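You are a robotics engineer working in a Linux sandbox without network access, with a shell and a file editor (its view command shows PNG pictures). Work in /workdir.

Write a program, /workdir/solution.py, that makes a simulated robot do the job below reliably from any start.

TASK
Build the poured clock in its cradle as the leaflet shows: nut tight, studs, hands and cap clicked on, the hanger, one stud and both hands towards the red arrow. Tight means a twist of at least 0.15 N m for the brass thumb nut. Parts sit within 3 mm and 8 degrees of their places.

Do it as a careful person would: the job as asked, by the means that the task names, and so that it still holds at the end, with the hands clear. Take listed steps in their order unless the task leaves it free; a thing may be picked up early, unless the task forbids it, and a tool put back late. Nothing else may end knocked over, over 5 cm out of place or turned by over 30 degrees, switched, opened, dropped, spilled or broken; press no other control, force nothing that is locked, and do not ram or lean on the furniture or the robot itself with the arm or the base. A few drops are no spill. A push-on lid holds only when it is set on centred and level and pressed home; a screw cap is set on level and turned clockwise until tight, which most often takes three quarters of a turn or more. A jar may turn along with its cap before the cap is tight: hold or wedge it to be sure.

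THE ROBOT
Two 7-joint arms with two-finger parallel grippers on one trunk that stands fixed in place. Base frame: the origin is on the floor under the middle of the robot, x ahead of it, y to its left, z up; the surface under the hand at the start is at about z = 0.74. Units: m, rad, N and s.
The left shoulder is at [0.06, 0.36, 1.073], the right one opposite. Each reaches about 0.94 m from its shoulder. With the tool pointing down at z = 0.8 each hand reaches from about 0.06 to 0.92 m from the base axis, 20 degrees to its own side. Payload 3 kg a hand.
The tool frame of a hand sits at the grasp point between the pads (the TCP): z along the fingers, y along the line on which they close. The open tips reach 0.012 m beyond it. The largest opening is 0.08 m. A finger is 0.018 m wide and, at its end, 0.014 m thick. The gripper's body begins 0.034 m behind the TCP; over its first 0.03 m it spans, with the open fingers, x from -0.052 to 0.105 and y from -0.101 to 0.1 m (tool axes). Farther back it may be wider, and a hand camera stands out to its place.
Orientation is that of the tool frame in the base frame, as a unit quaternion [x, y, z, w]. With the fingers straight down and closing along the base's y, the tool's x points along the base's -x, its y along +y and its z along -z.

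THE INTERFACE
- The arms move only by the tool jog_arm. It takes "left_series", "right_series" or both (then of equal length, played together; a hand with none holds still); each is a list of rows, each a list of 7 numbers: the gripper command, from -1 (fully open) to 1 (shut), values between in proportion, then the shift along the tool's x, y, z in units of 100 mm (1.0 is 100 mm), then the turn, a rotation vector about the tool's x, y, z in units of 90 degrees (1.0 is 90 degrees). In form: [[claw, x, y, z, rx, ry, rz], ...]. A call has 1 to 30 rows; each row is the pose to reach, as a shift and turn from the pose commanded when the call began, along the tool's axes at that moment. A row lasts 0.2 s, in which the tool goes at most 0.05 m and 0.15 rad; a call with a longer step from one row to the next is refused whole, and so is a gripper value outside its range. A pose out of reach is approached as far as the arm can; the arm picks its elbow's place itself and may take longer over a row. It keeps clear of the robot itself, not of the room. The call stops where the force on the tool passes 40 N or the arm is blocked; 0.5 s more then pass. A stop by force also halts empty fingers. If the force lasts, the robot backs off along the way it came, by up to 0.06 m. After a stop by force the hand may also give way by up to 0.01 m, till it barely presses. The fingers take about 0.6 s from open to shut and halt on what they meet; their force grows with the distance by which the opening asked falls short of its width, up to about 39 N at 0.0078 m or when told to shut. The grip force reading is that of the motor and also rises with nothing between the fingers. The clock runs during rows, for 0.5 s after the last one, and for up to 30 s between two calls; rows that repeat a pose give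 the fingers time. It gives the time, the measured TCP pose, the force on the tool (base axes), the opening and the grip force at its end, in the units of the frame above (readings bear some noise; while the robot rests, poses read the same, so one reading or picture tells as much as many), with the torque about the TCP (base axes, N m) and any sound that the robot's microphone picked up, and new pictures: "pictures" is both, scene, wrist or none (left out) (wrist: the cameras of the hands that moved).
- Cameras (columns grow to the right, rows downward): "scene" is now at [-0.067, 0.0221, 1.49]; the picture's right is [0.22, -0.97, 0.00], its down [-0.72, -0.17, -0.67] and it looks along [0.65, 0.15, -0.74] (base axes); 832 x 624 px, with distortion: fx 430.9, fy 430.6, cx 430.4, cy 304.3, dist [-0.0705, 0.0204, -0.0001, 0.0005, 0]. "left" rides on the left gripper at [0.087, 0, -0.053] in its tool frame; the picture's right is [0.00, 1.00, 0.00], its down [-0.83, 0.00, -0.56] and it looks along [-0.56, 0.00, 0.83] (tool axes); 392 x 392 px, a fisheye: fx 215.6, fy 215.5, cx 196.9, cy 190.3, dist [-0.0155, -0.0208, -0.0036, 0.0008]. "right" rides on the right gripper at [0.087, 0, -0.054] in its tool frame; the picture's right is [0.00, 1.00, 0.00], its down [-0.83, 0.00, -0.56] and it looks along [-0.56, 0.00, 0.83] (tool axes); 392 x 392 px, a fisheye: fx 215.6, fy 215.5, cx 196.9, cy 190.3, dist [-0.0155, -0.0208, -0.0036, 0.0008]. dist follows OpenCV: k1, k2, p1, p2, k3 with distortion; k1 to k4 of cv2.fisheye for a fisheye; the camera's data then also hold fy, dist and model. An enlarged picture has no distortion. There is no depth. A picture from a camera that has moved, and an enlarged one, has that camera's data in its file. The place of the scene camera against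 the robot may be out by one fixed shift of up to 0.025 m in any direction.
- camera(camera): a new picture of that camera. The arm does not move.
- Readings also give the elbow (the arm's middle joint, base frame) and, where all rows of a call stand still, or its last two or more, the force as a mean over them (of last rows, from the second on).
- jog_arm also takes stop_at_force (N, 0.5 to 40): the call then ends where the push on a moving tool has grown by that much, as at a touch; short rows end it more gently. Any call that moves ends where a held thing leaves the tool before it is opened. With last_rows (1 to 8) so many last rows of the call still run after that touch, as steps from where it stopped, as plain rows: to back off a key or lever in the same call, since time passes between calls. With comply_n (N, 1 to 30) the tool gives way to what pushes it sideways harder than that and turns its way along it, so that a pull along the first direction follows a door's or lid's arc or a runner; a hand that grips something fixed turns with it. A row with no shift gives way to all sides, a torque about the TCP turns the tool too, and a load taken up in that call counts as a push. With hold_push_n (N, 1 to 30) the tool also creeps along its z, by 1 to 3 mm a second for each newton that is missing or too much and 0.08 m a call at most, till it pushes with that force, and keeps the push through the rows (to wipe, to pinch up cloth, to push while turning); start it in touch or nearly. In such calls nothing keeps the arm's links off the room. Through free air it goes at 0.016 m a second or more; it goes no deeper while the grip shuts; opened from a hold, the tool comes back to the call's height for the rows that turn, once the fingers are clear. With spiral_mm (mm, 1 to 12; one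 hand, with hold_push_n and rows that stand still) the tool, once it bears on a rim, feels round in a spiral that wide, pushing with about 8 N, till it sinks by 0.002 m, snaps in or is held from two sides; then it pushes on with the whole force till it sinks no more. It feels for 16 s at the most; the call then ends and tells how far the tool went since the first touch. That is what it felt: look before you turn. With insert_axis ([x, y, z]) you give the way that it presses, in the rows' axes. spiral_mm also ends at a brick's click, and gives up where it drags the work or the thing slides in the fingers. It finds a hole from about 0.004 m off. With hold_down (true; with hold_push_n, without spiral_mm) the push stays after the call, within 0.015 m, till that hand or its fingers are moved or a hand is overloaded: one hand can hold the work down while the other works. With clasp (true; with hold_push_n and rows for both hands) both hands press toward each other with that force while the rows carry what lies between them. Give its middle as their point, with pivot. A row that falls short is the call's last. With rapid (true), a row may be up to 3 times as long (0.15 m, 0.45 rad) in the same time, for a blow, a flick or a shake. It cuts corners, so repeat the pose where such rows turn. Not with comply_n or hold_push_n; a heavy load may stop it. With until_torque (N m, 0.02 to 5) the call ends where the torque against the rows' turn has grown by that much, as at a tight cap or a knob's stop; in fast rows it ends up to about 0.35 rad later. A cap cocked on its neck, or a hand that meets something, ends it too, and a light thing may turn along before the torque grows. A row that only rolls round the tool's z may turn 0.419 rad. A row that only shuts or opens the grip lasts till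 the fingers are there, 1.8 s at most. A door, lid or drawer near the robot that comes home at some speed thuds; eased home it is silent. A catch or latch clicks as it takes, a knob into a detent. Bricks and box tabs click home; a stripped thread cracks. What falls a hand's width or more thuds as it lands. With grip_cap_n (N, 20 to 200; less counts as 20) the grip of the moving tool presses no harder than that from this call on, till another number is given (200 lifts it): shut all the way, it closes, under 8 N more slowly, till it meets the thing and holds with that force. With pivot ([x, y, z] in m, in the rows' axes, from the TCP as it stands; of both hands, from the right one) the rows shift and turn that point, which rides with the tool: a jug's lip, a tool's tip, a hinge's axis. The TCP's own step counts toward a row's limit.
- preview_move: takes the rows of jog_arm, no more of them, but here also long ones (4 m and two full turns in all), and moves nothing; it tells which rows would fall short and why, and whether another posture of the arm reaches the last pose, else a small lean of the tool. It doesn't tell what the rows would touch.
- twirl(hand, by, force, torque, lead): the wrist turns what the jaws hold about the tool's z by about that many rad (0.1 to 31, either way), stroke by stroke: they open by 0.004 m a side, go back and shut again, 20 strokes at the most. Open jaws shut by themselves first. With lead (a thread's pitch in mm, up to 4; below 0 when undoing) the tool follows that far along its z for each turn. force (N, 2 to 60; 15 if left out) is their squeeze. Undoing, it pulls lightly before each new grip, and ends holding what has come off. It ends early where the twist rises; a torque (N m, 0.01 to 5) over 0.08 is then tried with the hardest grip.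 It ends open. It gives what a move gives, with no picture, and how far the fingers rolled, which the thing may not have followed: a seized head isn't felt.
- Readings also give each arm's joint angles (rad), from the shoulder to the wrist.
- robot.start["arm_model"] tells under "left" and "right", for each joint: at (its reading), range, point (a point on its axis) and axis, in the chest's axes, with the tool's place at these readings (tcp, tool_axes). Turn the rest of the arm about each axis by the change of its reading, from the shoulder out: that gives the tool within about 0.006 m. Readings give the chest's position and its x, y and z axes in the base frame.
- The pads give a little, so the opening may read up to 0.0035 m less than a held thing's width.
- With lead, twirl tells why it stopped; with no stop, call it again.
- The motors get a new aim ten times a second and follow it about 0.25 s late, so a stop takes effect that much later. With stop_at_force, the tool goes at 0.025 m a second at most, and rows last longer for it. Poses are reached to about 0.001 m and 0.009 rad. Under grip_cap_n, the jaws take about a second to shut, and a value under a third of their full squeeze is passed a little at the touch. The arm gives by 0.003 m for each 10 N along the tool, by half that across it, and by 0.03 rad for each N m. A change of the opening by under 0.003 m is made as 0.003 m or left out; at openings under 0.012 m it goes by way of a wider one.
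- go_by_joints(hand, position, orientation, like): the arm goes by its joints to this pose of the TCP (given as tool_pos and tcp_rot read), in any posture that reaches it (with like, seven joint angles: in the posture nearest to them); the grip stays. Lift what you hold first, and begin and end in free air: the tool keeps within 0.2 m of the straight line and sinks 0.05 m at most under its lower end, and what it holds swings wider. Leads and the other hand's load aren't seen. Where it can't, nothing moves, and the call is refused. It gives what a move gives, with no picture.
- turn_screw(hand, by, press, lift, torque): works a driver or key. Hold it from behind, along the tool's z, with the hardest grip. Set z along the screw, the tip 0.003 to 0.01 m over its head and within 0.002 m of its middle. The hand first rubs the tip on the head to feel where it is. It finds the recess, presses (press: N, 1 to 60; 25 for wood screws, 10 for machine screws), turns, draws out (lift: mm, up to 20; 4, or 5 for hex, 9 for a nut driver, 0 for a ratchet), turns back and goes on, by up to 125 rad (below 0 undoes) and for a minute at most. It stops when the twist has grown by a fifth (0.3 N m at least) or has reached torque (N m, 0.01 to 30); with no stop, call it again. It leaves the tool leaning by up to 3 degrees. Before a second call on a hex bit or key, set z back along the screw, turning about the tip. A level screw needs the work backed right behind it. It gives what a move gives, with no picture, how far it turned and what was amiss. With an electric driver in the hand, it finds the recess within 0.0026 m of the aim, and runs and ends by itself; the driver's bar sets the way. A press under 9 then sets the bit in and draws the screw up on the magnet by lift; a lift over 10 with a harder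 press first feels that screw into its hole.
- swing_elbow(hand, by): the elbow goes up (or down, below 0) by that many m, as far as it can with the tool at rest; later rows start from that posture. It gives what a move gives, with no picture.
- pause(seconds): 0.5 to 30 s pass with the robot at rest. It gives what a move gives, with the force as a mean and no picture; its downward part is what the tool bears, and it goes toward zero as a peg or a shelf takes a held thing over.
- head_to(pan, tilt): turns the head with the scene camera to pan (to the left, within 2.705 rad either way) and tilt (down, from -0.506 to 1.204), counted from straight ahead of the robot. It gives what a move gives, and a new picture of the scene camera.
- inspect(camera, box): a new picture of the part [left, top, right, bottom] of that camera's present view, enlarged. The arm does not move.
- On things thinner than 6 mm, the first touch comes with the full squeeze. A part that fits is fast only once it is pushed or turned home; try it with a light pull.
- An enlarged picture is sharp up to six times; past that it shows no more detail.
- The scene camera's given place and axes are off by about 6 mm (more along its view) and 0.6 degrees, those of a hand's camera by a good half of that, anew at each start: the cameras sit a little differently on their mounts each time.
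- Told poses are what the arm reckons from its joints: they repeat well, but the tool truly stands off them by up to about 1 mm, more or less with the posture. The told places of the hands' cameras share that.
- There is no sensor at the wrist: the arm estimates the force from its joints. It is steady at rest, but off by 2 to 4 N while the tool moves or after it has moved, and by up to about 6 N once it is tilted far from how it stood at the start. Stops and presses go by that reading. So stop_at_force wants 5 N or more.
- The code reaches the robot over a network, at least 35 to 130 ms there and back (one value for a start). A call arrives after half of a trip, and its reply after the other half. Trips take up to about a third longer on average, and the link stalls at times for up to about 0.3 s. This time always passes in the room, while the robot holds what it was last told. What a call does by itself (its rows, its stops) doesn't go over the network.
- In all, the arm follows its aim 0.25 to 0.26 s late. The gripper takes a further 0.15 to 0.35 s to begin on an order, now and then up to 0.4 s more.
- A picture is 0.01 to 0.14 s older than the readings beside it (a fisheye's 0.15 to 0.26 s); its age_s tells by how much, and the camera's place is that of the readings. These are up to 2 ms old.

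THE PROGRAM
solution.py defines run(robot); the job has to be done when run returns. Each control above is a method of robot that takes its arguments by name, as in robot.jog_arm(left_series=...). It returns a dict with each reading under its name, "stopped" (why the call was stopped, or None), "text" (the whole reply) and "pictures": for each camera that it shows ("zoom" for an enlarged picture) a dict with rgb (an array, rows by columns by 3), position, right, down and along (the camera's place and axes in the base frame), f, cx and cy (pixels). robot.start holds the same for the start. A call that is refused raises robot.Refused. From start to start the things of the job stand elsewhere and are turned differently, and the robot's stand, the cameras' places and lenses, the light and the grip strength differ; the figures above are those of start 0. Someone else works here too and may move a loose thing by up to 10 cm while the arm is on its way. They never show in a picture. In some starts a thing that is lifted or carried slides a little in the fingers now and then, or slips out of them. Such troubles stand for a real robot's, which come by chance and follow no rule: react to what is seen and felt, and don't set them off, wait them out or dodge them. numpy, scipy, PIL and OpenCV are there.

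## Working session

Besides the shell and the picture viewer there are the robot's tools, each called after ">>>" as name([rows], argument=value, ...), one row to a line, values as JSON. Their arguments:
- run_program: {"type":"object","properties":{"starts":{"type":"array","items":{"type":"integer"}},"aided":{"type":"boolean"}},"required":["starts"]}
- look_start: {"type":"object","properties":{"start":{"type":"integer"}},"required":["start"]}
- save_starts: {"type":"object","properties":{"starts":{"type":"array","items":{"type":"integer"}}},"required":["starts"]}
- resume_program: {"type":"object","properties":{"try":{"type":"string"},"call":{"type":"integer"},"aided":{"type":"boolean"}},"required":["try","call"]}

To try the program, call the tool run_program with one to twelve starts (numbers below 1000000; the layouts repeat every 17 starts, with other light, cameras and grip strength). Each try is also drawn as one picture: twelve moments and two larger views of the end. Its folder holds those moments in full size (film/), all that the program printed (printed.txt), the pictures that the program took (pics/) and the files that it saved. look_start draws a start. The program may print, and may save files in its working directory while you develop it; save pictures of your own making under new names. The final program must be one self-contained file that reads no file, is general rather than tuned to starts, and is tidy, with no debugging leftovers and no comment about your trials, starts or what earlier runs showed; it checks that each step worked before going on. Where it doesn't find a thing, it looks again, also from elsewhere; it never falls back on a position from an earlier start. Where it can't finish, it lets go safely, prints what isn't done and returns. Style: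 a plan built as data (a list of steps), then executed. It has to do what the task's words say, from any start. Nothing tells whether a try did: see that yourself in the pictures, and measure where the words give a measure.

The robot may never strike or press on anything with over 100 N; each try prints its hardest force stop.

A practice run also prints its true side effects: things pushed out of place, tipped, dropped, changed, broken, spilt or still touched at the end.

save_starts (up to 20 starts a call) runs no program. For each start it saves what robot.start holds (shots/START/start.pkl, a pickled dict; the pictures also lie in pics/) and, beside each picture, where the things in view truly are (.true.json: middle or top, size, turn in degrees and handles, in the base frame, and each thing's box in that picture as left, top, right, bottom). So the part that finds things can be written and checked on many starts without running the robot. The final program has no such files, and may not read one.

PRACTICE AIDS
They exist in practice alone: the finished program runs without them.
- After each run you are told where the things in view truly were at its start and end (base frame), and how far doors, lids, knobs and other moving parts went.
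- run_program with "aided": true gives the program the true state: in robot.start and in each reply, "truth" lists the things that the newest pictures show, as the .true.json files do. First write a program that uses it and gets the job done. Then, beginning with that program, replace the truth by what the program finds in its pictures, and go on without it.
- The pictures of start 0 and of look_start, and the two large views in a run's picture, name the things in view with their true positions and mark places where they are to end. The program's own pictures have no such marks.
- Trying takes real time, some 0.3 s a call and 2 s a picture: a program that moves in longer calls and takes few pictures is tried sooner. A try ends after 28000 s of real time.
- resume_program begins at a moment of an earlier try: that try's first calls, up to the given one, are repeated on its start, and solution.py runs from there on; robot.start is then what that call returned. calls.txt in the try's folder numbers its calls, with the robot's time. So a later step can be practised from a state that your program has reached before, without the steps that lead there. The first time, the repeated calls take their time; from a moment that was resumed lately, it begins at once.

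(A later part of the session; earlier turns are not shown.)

```bash
cd /workdir; sed -n 1,400p src/g_job.py
```

```text
# ---------------------------------------------------------------- the job

POST_TOP, FACE_TOP, PIN_TIP = 46 * MM, 52 * MM, 77 * MM
ALL_LEANS = np.arange(-180, 180, 5) * DEG
RIM_HEADINGS = (np.array(sorted(range(-50, 51, 5), key=abs)) - 70) * DEG  # of the left fingers at the face's rim
LAYINGS = [(18, 25, 25), (21, 27, 13)]  # the face's slope, its height (mm), and how far askew of the posts it may be
CREEP = 0.6 * DEG  # the face turns about this far while the nut is tightened
ATTEMPTS = 7

Step = namedtuple("Step", "text action seats")


class Seat:
    """A part's place in the clock, from sizes in mm above the table.

    Until it is fastened the part rests proud of it. It comes down by the lead from where it first meets the shaft
    or the hole, and stays higher by the miss if it is not in line. The camera aims by the landmark.
    """

    def __init__(self, kind, height, proud, lead, miss, landmark, radius=0.0, hour=0):
        self.kind, self.part = kind, PARTS[kind]
        self.pose = flat((0, 0, 0), -hour * 30 * DEG) @ Pose([radius * MM, 0, height * MM])
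        self.proud, self.lead, self.miss = MM * np.array([proud, lead, miss])
        self.landmark = placed(landmark, Pose(-height * MM * UP))


def near_misses(twists=(0,)):
    """Small shifts and turns with which to feel for a hole, the likeliest first."""
    grid = sorted(product(range(-4, 5), range(-2, 3), twists), key=lambda miss: norm(np.multiply(miss, (1, 1.4, 1.3))))
    return [flat((1.1 * MM * x, 1.1 * MM * y, 0), 0.7 * DEG * twist) for x, y, twist in grid[:31 * len(twists)]]


def nearly(part, rests):
    """Poses from which a part that is let go drops into one of these."""
    return [pose @ Pose(part.middle, turn(y=tip * DEG) @ turn(z=half)) @ Pose(-part.middle) + 2 * MM * UP
            for pose, tip, half in product(rests, (0, 15, -15), (0, np.pi))]


def rim_grasp(arm, contact, heading, slope, opening):
    """A tool whose fingers point along the heading and down the slope, the lower pad's rear edge at the contact."""
    side = np.sign(arm.shoulder[1])
    rot = turn(z=heading + side * 90 * DEG) @ turn(x=side * (slope - 90 * DEG)) @ DOWN
    return Pose(contact + rot @ [0, -side * opening / 2, 6 * MM], rot)


def lever_path(arm, underside, heading):
    """Tool poses and openings that slide under the rim of the face, lever it up, and then lift it pinched."""
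    ahead, pivot = level(heading), underside + 55 * MM * level(heading)

    def at(lift, slope, opening):
        return rim_grasp(arm, pivot + 0.13 * (np.sin(lift) * UP - np.cos(lift) * ahead), heading, slope, opening)

    under = [(at(0, 39 * DEG, WIDEST) + (-3 * MM * UP - back * ahead), WIDEST) for back in np.linspace(0.04, 0, 11)]
    lever = [(at(8 * DEG * share, (39 + 2 * share) * DEG, opening), opening)
             for share, opening in np.linspace((0, WIDEST), (1, 0.021), 13)]
    pinched = [(at(lift, slope, (6 * MM + 18 * MM * np.sin(slope - lift)) / np.cos(slope - lift)), 0.0)
               for lift, slope in np.linspace((8, 41), (23, 23), 13)[1:] * DEG]
    return under, lever, pinched


def pinch(arm):
    """How the face sits in a tool that has levered it up."""
    return Pose([0, 0, 69 * MM], turn(x=np.sign(arm.shoulder[1]) * 90 * DEG)) @ Pose(-PARTS["face"].middle)


def laying_path(arm, start, underside):
    """Tool poses and openings that let the face down from the pinch onto its support, and draw back."""
    heading, first_slope = bearing(start.rot[:, 2]), np.arcsin(-start.rot[2, 2])
    first = start([0, np.sign(arm.shoulder[1]) * 3 * MM, -6 * MM])
    last = np.r_[first[:2], underside - 4 * MM] - 4 * MM * level(heading)
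    path = []
    for share in np.linspace(0, 1, 21)[1:]:
        opening, slope = min(WIDEST, 0.008 + 0.094 * share), first_slope + 20 * DEG * max(0, share - 0.4) / 0.6
        tool = rim_grasp(arm, first + (last - first) * share, heading, slope, opening)
        path.append((tool + max(0, start(BODY)[:, 2].min() - tool(BODY)[:, 2].min()) * UP, opening))
    return path + [(path[-1][0] + -back * level(heading), WIDEST) for back in np.linspace(0, 0.04, 9)[1:]]


class Job:
    """What is known of the bench and the clock, and the skills that the steps are made of."""

    def __init__(self, robot):
        self.rig = Rig(robot)
        self.arms = self.rig.arms
        self.head = self.clock = self.stand = None
        self.perches = {}
        self.terrain = Terrain(np.full(BENCH.shape[:2], TABLE + PIN_TIP))
        self.skew, self.attempt = 0.0, 0  # the skew is the turn of the face against the arrow
        self.fitted, self.begun = [], None  # the seats that are done, and the one whose part is on its way in
        self.tried, self.setbacks = [], 0  # where parts were sought in vain, and how often the held one has failed
        self.jammed = False  # whether the part that is on its way in has to come out again

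    # ------------------------------------------------------------ knowing where things are

    def get_ready(self):
        for arm in self.arms:
            arm.park(self.terrain, WIDEST)
            arm.calibrate()
        self.head = Head(self.rig)
        self.survey_bench()
        self.perches = {kind: pose for kind in ("yellow hand", "white hand") for pose in self.head.survey.things[kind]}

    def park(self, keep=None):
        for arm in self.arms:
            if arm is not keep and not arm.is_parked:
                arm.park(self.terrain)

    def has(self, kind):
        return any(seat.kind == kind for seat in self.fitted)

    def target(self, seat):
        return self.clock @ flat((0, 0, 0), self.skew if seat.kind == "stud" else 0) @ seat.pose

    def survey_bench(self):
        """Looks over the bench with the arms out of the way, and measures the cradle anew if it has moved."""
        for _ in range(4):
            self.park()
            self.head.refresh()
            self.map_bench()
            kind = "face" if self.has("face") else "cradle"
            seen = self.head.survey.things[kind][:1]
            if self.clock and seen and self.is_where_it_was(kind, seen[0]):
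                return
            self.measure_clock(kind, seen)
        raise Trouble("the cradle does not stay in one place")

    def is_where_it_was(self, kind, seen):
        middle, known = PARTS[kind].middle, self.clock + (POST_TOP * UP if kind == "face" else 0)
        turned = kind == "cradle" and abs(wrap(seen.yaw - known.yaw)) > 5 * DEG
        return off_ray(self.head.camera.at, seen(middle), known(middle)) < 5 * MM and not turned

    def measure_clock(self, kind, seen):
        rough = (seen or self.search_bench(kind))[0]
        if kind == "cradle":
            self.clock = None
            found = self.measure(kind, rough, 20)
        else:
            shape, rough = BASE + placed(PARTS["face"].shape, Pose(POST_TOP * UP)), flat([*rough.at[:2], TABLE])
            views = self.examine(rough(drum(150, 18)), 20)
            found = likeliest(views, shape, [guess(pose, (10, 10, 2), (0.1, 0.1, 5)) for pose in spun(rough)])
            if found.support < 0.6:
                raise Trouble("the cradle is not to be made out")
        self.clock = flat(found.pose.at, found.pose.yaw)
        if seen:
            self.head.learn(kind, seen[0], self.clock + (POST_TOP * UP if kind == "face" else 0))

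    def loose(self, survey, kind):
        """The things of a kind that a survey shows apart from the clock: strays on the face first, then the nearest."""
        if sum(seat.kind == kind for seat in self.fitted) == (len(STUD_HOLES) if kind == "stud" else 1):
            return []
        things = survey.things[kind] + (survey.things["nut"] if kind == "stud" and self.has("nut") else [])
        taken = [self.clock(PARTS["cradle"].middle)] if self.clock and kind == "cap" else []
        if kind in ("stud", "nut"):
            taken = [self.target(seat)([0, 0, 30 * MM if seat.kind == "movement" else 4 * MM]) for seat in self.fitted]
        things = [pose for pose in things
                  if all(off_ray(survey.eye, pose(PARTS[kind].middle), point) > 16 * MM for point in taken)]
        return sorted(things, key=lambda pose: (pose.at[2] < TABLE + POST_TOP, norm(pose.at[:2])))

    def map_bench(self, without=None):
        """Makes the terrain from the survey and the clock, leaving out the thing that is about to be taken."""
        survey, solids = self.head.survey, []
        for kind, part in PARTS.items():
            things = self.loose(survey, kind)
            if kind == "cradle" and self.clock:
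                things, solids = [self.clock], [self.clock(solid) for solid in NEST]
            if without and without[0] == kind:
                things = [pose for pose in things if off_ray(survey.eye, pose.at, without[1].at) > part.size + 4 * MM]
            things += [self.target(seat) for seat in self.fitted if seat.kind == kind]
            solids += [pose(solid) for pose in things for _, solid in part.shape]
        solids += [self.stand(drum(52, 0))] if self.stand else []
        solids += [perch(solid) for perch in self.perches.values() for solid in PERCH if perch not in (without or ())]
        self.terrain = Terrain(survey.ground, solids)

    def stations(self, arm, point, height):
        """Two poses from which the hand's camera has a point in view, from other sides at each attempt."""
        azimuth = bearing(point - arm.shoulder)
        heading = azimuth + (0, 50, -50)[self.attempt % 3] * DEG
        poses = []
        for offset in np.array([(0.06, -0.03, height + 0.03), (0, 0.03, height)]):
            for back, rise in sorted(product(np.arange(0, 0.3, 0.01), (0, 0.02, 0.04, 0.07)), key=sum):
                place = flat(point, heading)(offset) + rise * UP + back * (0.15 * UP - level(azimuth))
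                lean = np.clip(4 * (back - offset[0]), 0, 20 * DEG)
                pose = Pose(place, turn(*level(azimuth - 90 * DEG) * lean) @ attitude(heading))
                if arm.stretch(pose) < FULL_STRETCH - 0.01 and arm.clear(pose, self.terrain):
                    break
            poses.append(pose)
        return poses

    def nearest_arm(self, point):
        return min((arm for arm in self.arms if not arm.load), key=lambda arm: norm(point - arm.shoulder))

    def examine(self, points, margin, arm=None):
        """Two views of these points by a hand's camera."""
        middle = (points.min(0) + points.max(0)) / 2
        arm = arm or self.nearest_arm(middle)
        self.park(keep=arm)
        views = []
        for pose in self.stations(arm, middle, 0.04 + 0.35 * np.ptp(points, axis=0).max()):
            arm.travel(pose, self.terrain, WIDEST)
            views.append(arm.look(points, margin))
        return views

    def measure(self, kind, rough, doubt, arm=None):
        views = self.examine(rough(points_of(PARTS[kind].shape)), 2.2 * doubt + 4, arm)
        found = identify(kind, views, rough, doubt)
        if found.support < 0.6:
            raise Trouble(f"the {kind} is not where it was seen")
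        return found

    def search_bench(self, kind):
        """Looks for a kind of thing with the hands' cameras, from places all over the bench."""
        for distance, side in product((0.55, 0.72), (-0.2, 0.2, -0.45, 0.45)):
            spot = np.array([distance, side, TABLE])
            arm = self.nearest_arm(spot)
            self.park(keep=arm)
            arm.travel(arm.drawn_in(Pose(spot + 0.2 * UP, attitude(bearing(spot - arm.shoulder)))), self.terrain, WIDEST)
            things = self.loose(Survey([arm.look(spot[None], 250)]), kind)
            if things:
                return things
        raise Trouble(f"no {kind} is to be found")

    def failures_at(self, pose):
        return sum(norm(pose.at - spot) < 15 * MM for spot in self.tried)

    def find(self, kind):
        """Measures a loose thing of this kind and takes it off the terrain."""
        self.survey_bench()
        seen = self.loose(self.head.survey, kind)
        rough = min(seen or self.search_bench(kind), key=self.failures_at)
        doubt = 10 if self.failures_at(rough) else 7
        self.tried.append(rough.at)
        found = self.measure(kind, rough, doubt)
        if seen:
            self.head.learn(kind, rough, found.pose)
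        if kind in self.perches and norm((found.pose.at - self.perches[kind].at)[:2]) < 12 * MM:
            self.perches[kind] = found.pose
        self.map_bench(without=(kind, found.pose))
        return found

    # ------------------------------------------------------------ taking and placing

    def free_spot(self):
        """A bare place on the table that both arms reach."""
        candidates = sorted(block(range(400, 520, 10), range(-200, 201, 20), [TABLE / MM]),
                            key=lambda spot: norm(spot[:2] - [0.46, 0]))
        for margin, spot in product((100, 60, 35), candidates):
            if self.terrain.clearance(spot[None], margin) > -MM:
                return spot
        raise Trouble("there is no free place on the table")

    def stopovers(self, part):
        """The poses in which a part may be put down on the way: upright ones, and ones on its side."""
        spot = self.free_spot()
        upright = spun(Pose(spot - points_of(part.shape)[:, 2].min() * UP))
        lying = [pose @ Pose(rot=turn(y=90 * DEG) @ turn(z=half)) @ Pose(-part.middle)
                 for pose in spun(Pose(spot + part.width / 2 * UP)) for half in (0, np.pi)]
        return upright, lying

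    def detours(self, part, start, goals):
        """Sets of poses on the table that take a part nearer to the goals, the most useful first."""
        upright, lying = self.stopovers(part)
        if start.tilt < 60 * DEG:
            yield upright
        if not part.rolls:
            yield nearly(part, upright)
            return
        onward = plan_route(self.arms, self.terrain, part, lying, goals, ALL_LEANS)
        if onward:
            yield nearly(part, [onward.pick @ onward.hold])
        yield [pose @ Pose(rot=start.rot) @ Pose(-part.middle) for pose in spun(Pose(upright[0](part.middle)))]

    def rests(self, seat):
        return alike(seat.part, self.target(seat) + seat.proud * UP)

    def take(self, seats, found):
        """Takes a part so that it can go into one of the seats, by way of the table if need be. Returns the arm."""
        kind, part = seats[0].kind, seats[0].part
        for _ in range(4):
            found = found or self.find(kind)
            start = self.grounded(part, found.pose)

            def first_route(choices, leans=ALL_LEANS):
                routes = (plan_route(self.arms, self.terrain, part, alike(part, start), goals, leans) for goals in choices)
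                return next(filter(None, routes), None)

            if kind == "nut" and self.jammed:  # on edge, the side that faces the robot is next taken for its top
                on_edge = [pose for pose in self.stopovers(part)[1] if pose.rot[0, 2] > 0.8]
                direct, route = None, first_route([nearly(part, on_edge)])
            else:
                direct = first_route(map(self.rests, seats), [0.0] if kind == "nut" else ALL_LEANS)
                route = direct or first_route(self.detours(part, start, sum(map(self.rests, seats), [])))
            if kind != "movement" and (not route or self.failures_at(start) > 2):
                self.shift_clear(kind, found, start)
            elif not route:
                raise Trouble(f"there is no way to take the {kind}")
            else:
                self.pick(kind, found, start, route)
                if direct:
                    return route.arm
                self.put_down(route.arm, route.place @ route.hold)
            found = None
        raise Trouble(f"the {kind} does not come within reach of its place")

    def shift_clear(self, kind, found, start):
        """Pinches an awkwardly lying part wherever the fingers fit, and lays it down where there is room."""
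        body = start(points_of(PARTS[kind].shape))
        arm, tool, opening = plan_pinch(self.arms, self.terrain, body, max(0, self.failures_at(start) - 1))
        self.close_on(arm, kind, found, start, tool + -0.7 * MM * UP, opening)
        if arm.reading("grip_width") < 0.4 * MM:
            raise Trouble(f"the fingers have missed the {kind}")
        arm.load, arm.hold, self.tried = kind, tool.inverse @ start, []
        arm.rise(0.03)
        self.set_aside(arm)

    def grounded(self, part, pose):
        """The pose with its height set right against the terrain, if it is only a little off."""
        gap = self.terrain.clearance(pose(points_of(part.shape)), 0)
        return pose + (-gap if abs(gap) < 2 * MM else 0) * UP

    def sight(self, arm, hover, shape, estimate, opening=None):
        """Locates a thing under a tool pose, first with the hand turned aside, and ends in that pose.

        A camera tells best what is to its left and right, so the thing's height is left open in each view.
        For a view that fails, there is one from another side.
        """
        pivot, way = Pose(estimate.pose.at), (-1) ** self.attempt * DEG
        turned = [pivot @ flat(12 * MM * UP, yaw * way) @ pivot.inverse @ hover for yaw in (80, -80, 55, -55, 30, -30)]
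        crowding = crowding_costs(self.terrain, turned, finger_points(0, opening or arm.reading("grip_width")))
        aside = (pose for pose, cost in zip(turned, crowding) if cost + arm.strain(pose) < 3 and arm.reaches(pose))
        from_above = hover.rot[2, 0] > np.sin(40 * DEG)
        stations = [*islice(aside, 0 if from_above else 1), hover]
        wanted = len(stations)
        for pose in chain(stations, islice(aside, 2)):
            arm.travel(pose, self.terrain, opening)
            seen = self.spot(arm, shape, widened(estimate, (0.1, 0.1, 0.8)))
            estimate, wanted = seen or estimate, wanted - bool(seen)
            if not wanted:
                if pose is not hover:
                    arm.travel(hover, self.terrain, opening)
                return estimate.pose
        return None

    def spot(self, arm, shape, estimate):
        """Improves an estimate, and that of the held part, from where the hand is. None if the view does not tell."""
        held = placed(PARTS[arm.load].shape, arm.pose @ arm.hold) if arm.load else []
        view = arm.look(points_of(held + placed(shape, estimate.pose)), 8)
        if arm.load:
            self.check_load(arm)
            if view.is_dazzled(PARTS[arm.load].shape, arm.pose @ arm.hold) or not self.see_load(arm, view):
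                return None
            view.blank([arm.pose(solid) for solid in arm.carried()])
        seen = observe(view, shape, estimate)
        return seen if seen.support > 0.45 and not view.is_dazzled(shape, estimate.pose) else None

    def close_on(self, arm, kind, found, start, tool, opening):
        """Shuts the fingers on a part in a tool pose that is set right from close by. Returns that pose."""
        self.park(keep=arm)
        seen = self.sight(arm, tool + 0.025 * UP, PARTS[kind].shape, widened(found, 1.5), min(WIDEST, opening + GAP))
        if not seen:
            raise Trouble(f"the {kind} has moved")
        tool += seen.at - start.at
        arm.grip(opening)
        if arm.lower(tool) > 2 * MM:
            raise Trouble(f"something is in the way at the {kind}")
        arm.grip(0)
        return tool

    def pick(self, kind, found, start, route):
        arm = route.arm
        tool = self.close_on(arm, kind, found, start, route.pick, PARTS[kind].width + GAP)
        if not arm.grips(kind):
            raise Trouble(f"the fingers do not close on the {kind}")
        place = arm.pose.inverse(tool(route.hold.at))
        arm.load, arm.hold = kind, Pose(place * [1, 0, 1], route.hold.rot)
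        self.tried, self.setbacks, self.jammed, self.begun = [], 0, False, None
        arm.rise(0.03)
        self.check_load(arm)

    def check_load(self, arm):
        if not arm.grips(arm.load):
            raise Trouble(f"the {arm.load} is not properly between the fingers")

    def see_load(self, arm, view):
        """Sees how the held part sits between the fingers, and tells whether that could be made out."""
        part = PARTS[arm.load]
        view.camera, camera = arm.lens, view.camera
        sight_line = arm.hold.inverse(arm.lens.at) - part.middle
        end_on = abs(sight_line[2]) > 0.9 * norm(sight_line)  # then the outline does not tell the tilt
        turns = np.array([0.3, 0.1 if end_on else 2.5, 2 if part.sides == 2 else 0.3])
        seen = observe(view, part.shape, guess(arm.hold, (0.1, 0.3, 1), turns))
        if seen.support < 0.6:
            slid = observe(view, part.shape, guess(arm.hold, (2, 0.3, 3), turns * [1, 3, 3]))
            seen = slid if slid.support > max(0.55, seen.support + 0.15) else seen
        view.camera, arm.hold = camera, seen.pose if seen.support > 0.35 else arm.hold
        return seen.support > 0.35

    def let_go(self, arm):
        arm.move(arm.aim, min(WIDEST, arm.reading("grip_width") + GAP), rest=3, touching=True)
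```

```bash
cd /workdir; sed -n 401,800p src/g_job.py
```

```text
        arm.load, across = None, arm.aim.rot[:, 1]
        along_pads = UP - across[2] * across
        arm.rise(0.03, along_pads / norm(along_pads))

    def put_down(self, arm, goal):
        arm.travel(goal @ arm.hold.inverse + 0.015 * UP, self.terrain)
        self.check_load(arm)
        if not self.see_load(arm, arm.look(arm.pose(np.vstack(arm.carried())), 8)):
            raise Trouble(f"the {arm.load} has shifted in the fingers")
        arm.lower(goal @ arm.hold.inverse)
        self.let_go(arm)

    def insert(self, arm, seats):
        """Puts the held part into the first of the seats that it gets to. Returns its final pose there.

        A doubtful depth is taken for good only after the part has gone no deeper all round.
        """
        fingers = finger_points(seats[0].part.width, seats[0].part.width + GAP)
        for seat in seats:
            tools = [rest @ arm.hold.inverse + 2 * MM * UP for rest in self.rests(seat)]
            _, tool = best_pose([arm], self.terrain, tools, fingers)
            if tool:
                break
        else:
            raise Trouble(f"the {arm.load} cannot be put in as it is held")
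        frame, goal = self.target(seat), tool @ arm.hold + -2 * MM * UP
        hover = tool + ((seat.lead + 4 * MM) * UP - 22 * MM * tool.rot[:, 2] * [1, 1, 0])
        mark = self.sight(arm, hover, seat.landmark, guess(frame, (2.5, 2.5, 0.5), (0.1, 0.1, 1.5)))
        if not mark:
            raise Trouble(f"the {seat.kind} and its place are not seen where they were")
        mark = flat([*mark.at[:2], frame.at[2]], mark.yaw if seat.kind == "movement" else frame.yaw)
        tool = mark @ frame.inverse @ goal @ arm.hold.inverse
        self.begun = seat
        misses = near_misses((0, 1, -1) if seat.kind == "movement" else (0,))
        for miss, too_high in [*product(misses[:9], [seat.miss / 6]), *product(misses, [seat.miss / 2])]:
            aimed = Pose(tool.at + turn(z=bearing(tool.rot[:, 1]) - 90 * DEG) @ miss.at, miss.rot @ tool.rot)
            arm.move(aimed + (seat.lead + 2 * MM) * UP, step=4 * MM, stop_at_force=8)
            height = arm.lower(aimed + -1.5 * MM * UP, slow=seat.lead + 3.5 * MM) - 1.5 * MM
            if height < too_high:
                return mark
            if height > seat.lead + 3.5 * MM:
                raise Trouble(f"something is in the way at the place of the {seat.kind}")
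            arm.rise(4 * MM)
            self.check_load(arm)
        raise Trouble(f"the {seat.kind} does not go into its place")

    def seat_part(self, *seats):
        """Sees to it that a part rests in a seat, the farthest one if it can. Returns the arm and the final pose."""
        seats = sorted(seats, key=lambda seat: -self.target(seat).at[0])
        arm, found = next((arm for arm in self.arms if arm.load), None), None
        if arm or self.begun:
            self.survey_bench()
        if self.begun and not arm:
            target = self.target(self.begun)
            with suppress(Trouble):
                found = self.look_into(self.begun)
            if self.rig.snapped or found and self.is_seated(self.begun, found.pose, target) and not self.jammed:
                place = found.pose.at if found else target.at
                return self.nearest_arm(place), Pose([*place[:2], target.at[2]], target.rot)
            if found:
                self.map_bench(without=(self.begun.kind, found.pose))
        arm = arm or self.take(seats, found)
        return arm, self.insert(arm, seats)

    def look_into(self, seat, arm=None):
        """Measures the part that is in a seat or close to it."""
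        with suppress(Trouble):
            if seat.kind == "nut":
                return self.locate_nut(arm)
        return self.measure(seat.kind, self.target(seat) + seat.proud * UP, 7, arm)

    def is_seated(self, seat, pose, target):
        offset = target.inverse @ pose
        return (norm(offset.at[:2]) < 4.5 * MM and -2.5 * MM < offset.at[2] < seat.proud + 2 * MM
                and offset.tilt < 10 * DEG and (not seat.part.sides or abs(offset.yaw) < 5 * DEG))

    def glance(self, arm, seat, target):
        """Checks that a part is in its seat, from where the hand is if that will do, and returns its pose."""
        part = seat.part
        shape = [(None, solid) for _, solid in seat.landmark if solid[:, 2].max() > part.height + 2 * MM]
        turns = (3, 3, 5) if part.sides else (0.5, 0.5, 0.1)
        seen = self.spot(arm, part.shape + shape, guess(target + seat.proud / 2 * UP, (1.5, 1.5, 1), turns))
        if not seen or not self.is_seated(seat, seen.pose, target):
            station = arm.aim
            seen = self.look_into(seat, arm)
            if not self.is_seated(seat, seen.pose, target):
                raise Trouble(f"the {seat.kind} is not in its place")
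            arm.travel(station, self.terrain)
        return seen.pose

    # ------------------------------------------------------------ the movement

    def fit_movement(self, seat):
        arm, _ = self.seat_part(seat)
        if arm.load:
            self.let_go(arm)
        found = self.measure(seat.kind, self.target(seat), 3, arm)
        if not self.is_seated(seat, found.pose, self.target(seat)) or found.pose.tilt > 2.5 * DEG:
            raise Trouble("the movement is not down in the nest with its hanger to the arrow")
        self.clock = flat([*found.pose.at[:2], self.clock.at[2]], self.clock.yaw)

    # ------------------------------------------------------------ the face

    def is_passable(self, arm, path):
        tools = [tool for tool, _ in path[::3]]
        return min(self.terrain.clearance(tool(BODY), 5) for tool in tools) > -2 * MM and all(map(arm.reaches, tools[::3]))

    def lift_face(self, arm, face):
        """Levers the face off its stand and pinches its rim."""
        for heading in np.sign(arm.shoulder[1]) * RIM_HEADINGS:
            under, lever, pinched = lever_path(arm, face.at, heading)
            if self.is_passable(arm, under + lever + pinched):
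                break
        else:
            raise Trouble("there is no way to lift the face")
        self.stand = flat(face.at, heading)
        self.park(keep=arm)
        arm.travel(under[0][0], Terrain(self.terrain.heights, [face(points_of(PARTS["face"].shape))]), WIDEST)
        seen = observe(self.head.look(face(drum(110, 0))), PARTS["face"].shape, guess(face, (3, 3, 0.1), 0.1))
        if seen.support < 0.4 or norm(seen.pose.at - face.at) > 4 * MM:
            raise Trouble("the face has moved")
        arm.follow(*zip(*under), stop_at_force=8)
        arm.follow(*zip(*lever), touching=True)
        arm.grip(0, touching=True)
        arm.follow(*zip(*pinched), touching=True)
        arm.load, arm.hold = "face", pinch(arm)
        arm.move(arm.aim + 0.05 * UP, step=0.01)
        self.check_load(arm)

    def release_over(self, arm, support):
        """Where to loosen the pinch over a support: the place of the face's middle, with the tool's orientation."""
        for (slope, height, askew), heading in product(LAYINGS, np.sign(arm.shoulder[1]) * RIM_HEADINGS):
            release = Pose(support.at + height * MM * UP, rim_grasp(arm, support.at, heading, slope * DEG, 0).rot)
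            tool = release @ Pose(-pinch(arm)(PARTS["face"].middle))
            if (abs(wrap(heading - support.yaw, 90 * DEG)) < askew * DEG
                    and self.is_passable(arm, laying_path(arm, tool, support.at[2]))):
                return release
        raise Trouble("there is no way to lay the face down")

    def hold_face(self, arm, release):
        """Brings the face to this release pose, as the head camera sees it."""
        part = PARTS["face"]
        arm.travel(release @ Pose(-arm.hold(part.middle)), self.terrain)
        for _ in range(2):
            self.check_load(arm)
            held, doubt = arm.pose @ arm.hold, np.kron(np.eye(2), arm.pose.rot)
            first = Estimate(held, doubt @ guess(None, (4, 0.3, 4), (2, 0.5, 2)).cov @ doubt.T, 0)
            seen = observe(self.head.look(held(drum(110, 0))), part.shape, first)
            if seen.support < 0.4:
                raise Trouble("the face has shifted in the fingers")
            arm.hold = arm.pose.inverse @ seen.pose
            arm.move(release @ Pose(-arm.hold(part.middle)), step=0.01)

    def check_cradle(self, arm):
        view = self.head.look(self.clock(points_of(BASE)))
        view.blank([arm.pose(solid) for solid in arm.carried() + [BODY]])
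        seen = observe(view, BASE, guess(self.clock, (3, 3, 0.1), (0.1, 0.1, 1)))
        if seen.support < 0.3 or norm(seen.pose.at - self.clock.at) > 5 * MM:
            raise Trouble("the cradle has moved")

    def lay_face(self, arm, release, support):
        """Lowers the face to the release pose, feeling for the shaft, and lets it down from there."""
        for miss in near_misses()[:15]:
            goal = release @ Pose(-arm.hold(PARTS["face"].middle)) + 2 * miss.at
            arm.move(goal + 17 * MM * UP, step=0.01)
            if arm.lower(goal, slow=17 * MM) < 3 * MM:
                break
            arm.rise(5 * MM)
        else:
            raise Trouble("the face does not go over the shaft")
        arm.load = None
        arm.follow(*zip(*laying_path(arm, goal, support.at[2])), touching=True)
        arm.move(arm.aim + (0.08 * UP - 0.02 * level(bearing(goal.rot[:, 2]))), step=0.02)

    def fit_face(self, seat):
        if not self.begun:
            face = self.find("face").pose
            arm, self.stand = self.nearest_arm(face.at), flat(face.at)
            self.map_bench(without=("face", face))
            release = self.release_over(arm, self.target(seat))
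            self.lift_face(arm, self.stand)
            self.hold_face(arm, release + 0.02 * UP)
            self.check_cradle(arm)
            self.lay_face(arm, release, self.target(seat))
            self.begun = seat
        self.map_bench()
        found = self.measure("face", self.target(seat), 3)
        if not self.is_seated(seat, found.pose, self.target(seat)) or found.pose.tilt > 2 * DEG:
            raise Trouble("the face does not lie flat round the shaft")

    def read_skew(self, arm):
        face = self.clock + POST_TOP * UP
        views = self.examine(face(points_of(PARTS["face"].shape)), 8, arm)
        found = likeliest(views, PARTS["face"].shape, [guess(face, 2, 0.1)])
        if found.support < 0.6:
            raise Trouble("the face is not where it was")
        self.clock = flat(found.pose.at - POST_TOP * UP, self.clock.yaw)
        self.skew = wrap(hole_bearing(views, found.pose) - self.clock.yaw, 90 * DEG)
        return found.pose

    def align_face(self, arm):
        """Turns the loose face with both fingertips until a stud hole is towards the arrow."""
        for tolerance in np.linspace(0.8, 2.3, 6) * DEG:
            face = self.read_skew(arm)
            if abs(self.skew + CREEP) < tolerance:
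                return
            swing = -1.05 * (self.skew + CREEP)
            touch = Pose(face.at + (6 * MM + TIP) * UP, attitude(bearing(face.at - arm.shoulder) - swing / 2))
            arm.travel(touch + 0.025 * UP, self.terrain, 0.07)
            arm.lower(touch + -3 * MM * UP, slow=7 * MM)
            start = arm.pose + -1.5 * MM * UP
            arm.follow([start] + arm.line(start, Pose(start.at, turn(z=swing) @ start.rot), 8 * MM), touching=True)
            arm.rise(0.03)
        raise Trouble("the face does not turn")

    # ------------------------------------------------------------ the nut

    def locate_nut(self, arm=None):
        """Measures the nut on the shaft, by its top: its side mirrors the face."""
        shape = NUT_TOP + shaft_above(66)
        first = guess(self.clock + 2 * MM * UP, (2, 2, 2), 0.05)
        found = likeliest(self.examine(first.pose(points_of(shape)), 12, arm), shape, [first])
        if found.support < 0.5:
            raise Trouble("the nut is not on the shaft")
        return found._replace(pose=found.pose + FACE_TOP * UP)

    def screw(self, arm, torques, way=1):
        """Gives the nut a turn, clockwise or back, for each of the torques. Returns what stopped it, if anything.

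        A stop counts when the next turn, if there is one, ends at once too.
        """
        if arm.load:
            middle, arm.load = arm.pose(arm.hold.at), None
            arm.grip(PARTS["nut"].width + GAP)
        else:
            middle = self.locate_nut(arm).pose.at
            tool = Pose(middle + (TIP + 0.025) * UP, attitude(bearing(middle - arm.shoulder)))
            arm.travel(tool, self.terrain, PARTS["nut"].width + GAP)
        stops = 0
        for torque in torques:
            place = Pose([*middle[:2], self.clock.at[2] + FACE_TOP + TIP + 2 * MM], attitude(arm.aim.yaw + np.pi))
            if arm.lower(place) > 2 * MM:
                raise Trouble("something is in the way at the nut")
            grip = {"force": 60, "torque": torque} if torque else {"force": 20 if way > 0 else 60}
            reply = self.rig.call("twirl", hand=arm.side, by=way * 6.3, lead=way * 0.75, **grip)
            arm.take_measured()
            arm.opening = arm.reading("grip_width")
            stops = stops + 1 if reply["stopped"] and (not stops or reply["fingers rolled"] < 1) else 0
            if stops == 2:
                break
        self.let_go(arm)
        return reply["stopped"] if stops == min(2, len(torques)) else ""

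    def fit_nut(self, seat):
        """Runs the nut most of the way down, sets the face straight, and tightens the nut."""
        arm, _ = self.seat_part(seat)
        if arm.load:
            self.screw(arm, [None] * 4)
        else:
            self.screw(arm, [None], way=-1)
        self.align_face(arm)
        if not self.screw(arm, [0.25] * 7 + [0.2] * 3):
            self.jammed = "come off" in self.screw(arm, [None], way=-1)
            raise Trouble("the nut does not take the thread this way up" if self.jammed else "the nut is not tight")
        if self.locate_nut(arm).pose.at[2] > self.target(seat).at[2] + 2 * MM:
            raise Trouble("the nut is not down on the face")
        self.read_skew(arm)
        if abs(self.skew) > (2.7 + 0.5 * self.attempt) * DEG:
            raise Trouble("the face has turned away from the arrow")

    # ------------------------------------------------------------ studs, hands and cap

    def pressing_poses(self, seat, target):
        """Tool poses that put a fingertip on a part, and the opening for them.

        The clock would tip under a push on a stud alone, so the other finger bears on the face beyond the shaft.
        """
        top = target.at + (seat.proud + seat.part.height) * UP
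        if seat.kind != "stud":
            return [tips_on(*choice) for choice in product(spun(Pose(top)), TIP_LEANS)], 0.01 * (seat.kind != "cap")
        frame = flat(top, target.yaw) @ Pose(rot=turn(y=-3 * DEG))
        return [tips_on(frame @ Pose(rot=turn(z=side * 90 * DEG)), lean, -side * 47 * MM)
                for side, lean in product((1, -1), TIP_LEANS)], WIDEST

    def press(self, arm, touch, stride):
        """Pushes straight down, harder with each stride, until the part snaps or the arm's limit is reached."""
        rest_force = arm.force
        if arm.lower(touch + -3 * MM * UP, slow=7 * MM) > 6 * MM:
            raise Trouble("the part stands too high")
        push = arm.aim
        while not self.rig.snapped and push.at[2] > touch.at[2] - 0.045:
            push += np.r_[0.12 * MM * (arm.force - rest_force)[:2], -stride]
            if arm.move(push, touching=True)["stopped"]:
                break
        arm.rise(0.03)

    def click_on(self, *seats):
        arm, target = self.seat_part(*seats)
        if arm.load:
            self.let_go(arm)
        poses, opening = self.pressing_poses(self.begun, target)
        arm, touch = best_pose(self.arms, self.terrain, poses, finger_points(opening, opening) - [0, 0, 0.01])
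        if not touch:
            raise Trouble(f"no finger gets onto the {self.begun.kind}")
        self.park(keep=arm)
        strides = [2.5 * MM, 6 * MM, 10 * MM]
        while True:
            arm.travel(touch + 0.03 * UP, self.terrain, max(opening, 0.03))
            seen = self.glance(arm, self.begun, target)
            if self.rig.snapped:
                return
            if not strides:
                self.jammed = True
                raise Trouble(f"the {self.begun.kind} does not click")
            arm.grip(opening)
            self.press(arm, touch + (seen.at - target.at) * [1, 1, 0], strides.pop(0))

    # ------------------------------------------------------------ getting out of trouble

    def set_aside(self, arm):
        """Puts down what a hand holds, in the rest that is easiest, or else askew so that it drops flat."""
        if arm.load == "face":
            release = self.release_over(arm, self.stand)
            with suppress(Trouble):
                self.hold_face(arm, release + 0.02 * UP)
            self.lay_face(arm, release, self.stand)
            return
        upright, lying = self.stopovers(PARTS[arm.load])
        tools = [goal @ arm.hold.inverse for goal in upright + lying * PARTS[arm.load].rolls]
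        tools += [goal @ Pose(TIP * UP, DOWN @ turn(x=30 * DEG)) for goal in upright]
        tool = min(tools, key=lambda tool: posture_cost(arm, tool))
        arm.travel(tool + 0.05 * UP, self.terrain)
        arm.lower(tool + -MM * UP, slow=0.05)
        self.let_go(arm)

    def recover(self, for_good=False):
        """Takes the hands out of the way. A held part gets a second chance and is then put down."""
        for arm in self.arms:
            if arm.load and arm.reading("grip_width") > MM:
                arm.rise(0.03)
                self.setbacks += 1
                if for_good or self.setbacks > 1 or arm.load == "face" or not arm.grips(arm.load):
                    self.set_aside(arm)
            elif arm.load or not arm.is_parked:
                self.let_go(arm)
        self.park()

    def carry_out(self, step):
        """Tells whether a step could be done, in several attempts if need be."""
        self.begun, self.jammed, self.rig.snapped = None, False, False
        for self.attempt in range(ATTEMPTS):
            try:
                if self.attempt:
                    self.recover()
                step.action(self, *(seat for seat in step.seats if seat not in self.fitted))
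            except Trouble as trouble:
                print(f"{step.text}: {trouble}")
            else:
                self.fitted += [self.begun] if self.begun else []
                return True
        return False


def shaft_above(height):
    return [(cue, drum(radius, max(low, height), high)) for cue, radius, low, high
            in (("brass", 3.95, 52, 60.7), (None, 2.6, 61, 67.5), ("brass", 1.4, 67.5, 76.8)) if high > height]


NUT_TOP = [("brass", drum(11.1, 61))]
YELLOW_ON = placed(PARTS["yellow hand"].shape, Pose(63.2 * MM * UP))
WHITE_ON = placed(PARTS["white hand"].shape, Pose(69 * MM * UP))
STUD_HOLES = [Seat("stud", 52, 1.3, 4.2, 4.2, [("hole", drum(2.5, 52))], HOLE_CIRCLE, hour) for hour in (12, 3, 6, 9)]

PLAN = [
    Step("look over the bench", Job.get_ready, []),
    Step("movement into the nest, hanger to the arrow", Job.fit_movement, [Seat("movement", 30, 0, 9, 6, POSTS)]),
    Step("face over the shaft", Job.fit_face, [Seat("face", 46, 0, 34, 0, [])]),
    Step("nut tight, a stud hole to the arrow", Job.fit_nut, [Seat("nut", 52, 5.2, 20, 4, shaft_above(52))]),
    *(Step(f"{nth} stud clicked in", Job.click_on, STUD_HOLES) for nth in ("first", "second", "third", "fourth")),
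    Step("yellow hand clicked on, to the arrow", Job.click_on,
         [Seat("yellow hand", 63.2, 1.5, 12.5, 4, NUT_TOP + shaft_above(61))]),
    Step("white hand clicked on, to the arrow", Job.click_on,
         [Seat("white hand", 69, 1.5, 6.5, 6, NUT_TOP + YELLOW_ON + shaft_above(67.2))]),
    Step("cap clicked on", Job.click_on, [Seat("cap", 73, 1.5, 3.5, 2.6, WHITE_ON + shaft_above(73))]),
]


def run(robot):
    job = Job(robot)
    for index, step in enumerate(PLAN):
        if not job.carry_out(step):
            print("Not done: " + "; ".join(step.text for step in PLAN[index:]))
            break
    else:
        print("The clock is built.")
    with suppress(Trouble):
        job.recover(for_good=True)
```

```bash
cd /workdir; dev/mk final; python3 -m py_compile solution.py && rm -rf __pycache__; wc solution.py; awk 'length>120' solution.py | wc -l; ls runs | tail -5; cat dev/lg; cat dev/hook.py
```

```text
 1806 11490 92422 solution.py
7
054_start158
054_start160
054_start163
054_start166
054_start168
#!/bin/bash
# lg RUN [FIRSTSTEP [LASTSTEP]] : compact log
d=$(ls -d /workdir/runs/*$1* | tail -1)
sed -n "/=== step ${2:-[0-9]*} /,/=== step $((${3:-98}+1)) /p" $d/log.txt | grep -v "s travel\|s rise\|s grip\|s let_go\|s park\|s press${X:+\|$X}" | sed 's/stopped in row [0-9]* ([a-z]* hand): the force on the tool changed.*/TOUCH/; s/  */ /g; s/\[ /[/g; s/-0\b/0/g; s/\. /,/g; s/\.\]/]/g; s/identify<measure/ident/; s/check_load/load/; s/ tilt / t/; s/ yaw / y/' | cut -c1-${W:-150}


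# ---- dev only
import pickle, builtins, time, traceback, os, io, sys, copy
np.set_printoptions(precision=4, suppress=True, linewidth=250)
_log=open('log.txt','w'); os.makedirs('obs',exist_ok=True)
D=dict(calls=0,obs=0,quiet=0,truth={},t0=time.time(),views=[])
def log(*a): builtins.print(*a,file=_log,flush=True)
def print(*a): builtins.print(*a); log('>>>',*a)
def ps(p): return f"{(p.at*1000).round(1)} yaw {p.yaw/DEG:.1f} tilt {p.tilt/DEG:.1f}"
def ts(p): return f"{(p.at*1000).round(1)} hd {wrap(bearing(p.rot[:,1])-np.pi/2)/DEG:.0f} ln {np.arcsin(p.rot[2,0])/DEG:.0f} rl {np.arcsin(p.rot[2,1])/DEG:.0f}"
def who():
    f=sys._getframe(2); out=[]
    while f:
        n=f.f_code.co_name
        if n not in ('follow','call','zoom','wrapped','run','carry_out','<module>','_','<lambda>','<listcomp>','<genexpr>','move') and f.f_code.co_filename==who.__code__.co_filename: out.append(n)
        f=f.f_back
    return '<'.join(out[:2])
def patch(obj,name):
    def deco(fn):
        old=obj[name] if isinstance(obj,dict) else getattr(obj,name)
        def wrapped(*a,**k): return fn(old,*a,**k)
        if isinstance(obj,dict): obj[name]=wrapped
        else: setattr(obj,name,wrapped)
    return deco
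@patch(Rig,'call')
def _(old,self,control,**k):
    D['calls']+=1; r=old(self,control,**k); D['last']=r
    for t in r.get('truth') or []: D['truth'].setdefault(D['calls'],[]).append(t)
    if control not in('inspect','camera'):
        side=k.get('hand') or ('left' if 'left_series' in k else 'right'); arm=self.arms[side=='right']
        extra=(r['stopped'] or '')[:60]+' '+str(r.get('heard') or '')+(f" rolled {r.get('fingers rolled')} M{r[side+'_moment']}" if control=='twirl' else '')
        log(f"{D['calls']} {r['time']:.0f}s {who().replace('_<','')} {side[0]} {ts(arm.pose)} F{arm.force.round(0)} w{arm.reading('grip_width')*1000:.1f} {extra}"+(f" J{np.round(arm.reading('joint angles'),1)} e{arm.reading('elbow')[2]:.2f}" if 'travel' in who() or control=='go_by_joints' else ''))
        for l in r['text'].split('\n'):
            if 'out of reach' in l or 'left the' in l or 'slid' in l or 'slip' in l: log('   !!',l)
    return r
def overlay(view,shape,pose,tag):
    im=cv2.resize(np.nan_to_num(view.rgb,nan=90).clip(0,255).astype(np.uint8),None,fx=1.5,fy=1.5,interpolation=cv2.INTER_CUBIC)
    for p in view.project(view.outline(shape,pose,6).points):
        if abs(p).max()<3000: cv2.circle(im,tuple(((p+0.5)*1.5-0.5).round().astype(int).tolist()),1,(0,255,0),-1)
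    cv2.putText(im,tag,(3,20),0,0.7,(255,0,255),2); cv2.imwrite(f"obs/{D['obs']:03d}.jpg",im[...,::-1]); D['obs']+=1
def near_truth(pose):
    if not D['truth']: return ''
    T=D['truth'][max(D['truth'])]
    if max(D['truth'])<D['calls']: return ''
    T=sorted((t for t in T if 'board' not in t['name'] and 'leaf' not in t['name']),key=lambda t:norm(np.array(t['centre'])-pose.at))[:2]
    return ' || '+' '.join(f"{t['name'].split()[-2 if 'hand' in t['name'] else -1]}{(np.array(t['centre'])*1000).round().astype(int).tolist()}y{wrap((t['yaw']+90)*DEG)/DEG:.0f}t{t['tilt']}" for t in T)
def record(views,shape,first,e):
    if SAVE: pickle.dump(([dict(rgb=np.nan_to_num(v.rgb,nan=0).round().clip(0,255).astype(np.uint8),cam=(v.camera.at,v.camera.rot),f=v.focal,m=v.middle) for v in views],shape,[(g.pose.at,g.pose.rot,g.cov) for g in first]),open(f"obs/{D['obs']:03d}.pkl",'wb'))
@patch(globals(),'observe')
def _(old,view,shape,est,**k):
    e=old(view,shape,est,**k)
    if not D['quiet']:
        log(f"   obs{D['obs']} {who().replace('_<','')} s{e.support:.2f} {ps(e.pose)} d{((e.pose.at-est.pose.at)*1000).round(1)}{near_truth(e.pose) if e.pose.at[2]>.5 else ''}"); record([view],shape,[est],e); overlay(view,shape,e.pose,f"{D['obs']} {e.support:.2f}")
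    return e
@patch(globals(),'likeliest')
def _(old,views,shape,guesses):
    D['quiet']+=1
    try: e=old(views,shape,guesses)
    finally: D['quiet']-=1
    log(f"   obs{D['obs']} {who().replace('_<','')} s{e.support:.2f} {ps(e.pose)} d{((e.pose.at-guesses[0].pose.at)*1000).round(1)}{near_truth(e.pose)}"); record(views,shape,guesses,e)
    for v in views: overlay(v,shape,e.pose,f"{D['obs']} {e.support:.2f}")
    return e
@patch(View,'is_dazzled')
def _(old,*a):
    r=old(*a)
    if r: log('   dazzled')
    return r
@patch(globals(),'plan_route')
def _(old,arms,terrain,part,start,goals,leans):
    t=time.time(); r=old(arms,terrain,part,start,goals,leans)
    log(f"   route {time.time()-t:.1f}s",'none' if not r else f"{r.arm.side} cost {r.cost:.2f} mid {(r.hold(part.middle)*1000).round(1)} pick {ts(r.pick)} place {ts(r.place)}"); return r
@patch(Head,'refresh')
def _(old,self):
    old(self); S=self.survey
    log('   survey',' '.join(f"{k[:3]}:{','.join(str((p.at[:2]*1000).round().astype(int).tolist()) for p in v)}" for k,v in S.things.items() if v).replace(', ',' '))
    im=np.nan_to_num(np.fmax.reduce([v.sample(BENCH) for v in self.views])).clip(0,255).astype(np.uint8)
    cv2.imwrite(f"obs/survey{D['calls']:04d}.jpg",im[::-1,::-1,::-1],[cv2.IMWRITE_JPEG_QUALITY,97,cv2.IMWRITE_JPEG_SAMPLING_FACTOR,cv2.IMWRITE_JPEG_SAMPLING_FACTOR_111111 if hasattr(cv2,'IMWRITE_JPEG_SAMPLING_FACTOR_111111') else cv2.IMWRITE_JPEG_SAMPLING_FACTOR_444])
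    T={str(t['centre']):t for c in (D['calls']-1,D['calls']) for t in D['truth'].get(c,[])}
    pickle.dump((S.eye,list(T.values())),open(f"obs/survey{D['calls']:04d}.pkl",'wb'))
    if D.pop('dropped',0): log('   TRUE',' '.join(f"{t['name'].split()[-2 if 'hand' in t['name'] else -1]}{(np.array(t['centre'])*1000).round().astype(int).tolist()}y{wrap((t['yaw']+90)*DEG)/DEG:.0f}t{t['tilt']}" for t in T.values() if D['kind'] in t['name']))
@patch(Job,'read_skew')
def _(old,self,*a):
    r=old(self,*a); log(f"   skew {self.skew/DEG:.1f} (clock yaw {self.clock.yaw/DEG:.1f})"); return r
SEATS=[None]+[st.seats[0] for st in PLAN[1:4]]+STUD_HOLES+[st.seats[0] for st in PLAN[8:]]
def dump(o,f):
    def enc(o):
        if isinstance(o,Seat): return ('@seat',SEATS.index(o))
        if isinstance(o,Pose): return ('@pose',o.at,o.rot)
        if isinstance(o,list): return [enc(x) for x in o]
        if isinstance(o,dict) and all(isinstance(x,Pose) for x in o.values()): return {k:enc(x) for k,x in o.items()}
        return o
    j=o; pickle.dump(dict(start=D['start'],calls=D['calls'],job={k:enc(v) for k,v in vars(j).items() if k not in('rig','arms','head','terrain')},heights=cv2.imencode('.png',((j.terrain.heights-TABLE)*10000).astype(np.uint16))[1],
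        arms=[{k:enc(v) for k,v in vars(a).items() if k in('aim','doubt','samples','lens','opening','load','hold')} for a in j.arms],
        head=j.head and {k:enc(v) for k,v in vars(j.head).items() if k in('lessons','optics','told','camera')}),open(f,'wb'))
def restore(robot,f):
    s=pickle.load(open(f,'rb'))
    def dec(o):
        if isinstance(o,tuple) and o and isinstance(o[0],str): return SEATS[o[1]] if o[0]=='@seat' else Pose(o[1],o[2])
        if isinstance(o,dict) and 'rgb' not in o and 'cradle' not in o: return {k:dec(x) for k,x in o.items()}
        return [dec(x) for x in o] if isinstance(o,list) else o
    class Fake: start=s['start']
    j=Job(Fake); j.rig.robot=robot; D['start']=s['start']; D['calls']=s['calls']
    j.rig.readings=robot.start if 'left_tool_pos' in robot.start else j.rig.call('pause',seconds=0.5)
    vars(j).update({k:dec(v) for k,v in s['job'].items()}); j.terrain=Terrain(cv2.imdecode(s['heights'],-1)[-740:]/10000+TABLE)
    for a,v in zip(j.arms,s['arms']): vars(a).update({k:dec(x) for k,x in v.items()})
    for a in j.arms:
        if norm(a.aim.at-a.pose.at)>0.004: a.take_measured(); a.opening=a.reading('grip_width')
    if s['head']: j.head=Head.__new__(Head); vars(j.head).update({k:dec(v) for k,v in s['head'].items()},rig=j.rig)
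    return j
_Job=Job
@patch(Job,'carry_out')
def _(old,self,step):
    i=[s is step for s in PLAN].index(True)
    if i<FIRST or i>LAST: return True
    dump(self,f'state{i}.pkl'); log(f"=== step {i} at call {D['calls']} real {time.time()-D['t0']:.0f}s: {step.text}"); return old(self,step)
_run=run
def run(robot):
    global Job
    D['robot']=robot; D['start']=dict(robot.start)
    if RESUME: j=restore(robot,f'/workdir/runs/{RESUME}/state{FIRST}.pkl'); Job=lambda r:j
    try: _run(robot)
    except Exception: print(traceback.format_exc()[-1500:])
    log(f"=== end at call {D['calls']} real {time.time()-D['t0']:.0f}s")
```

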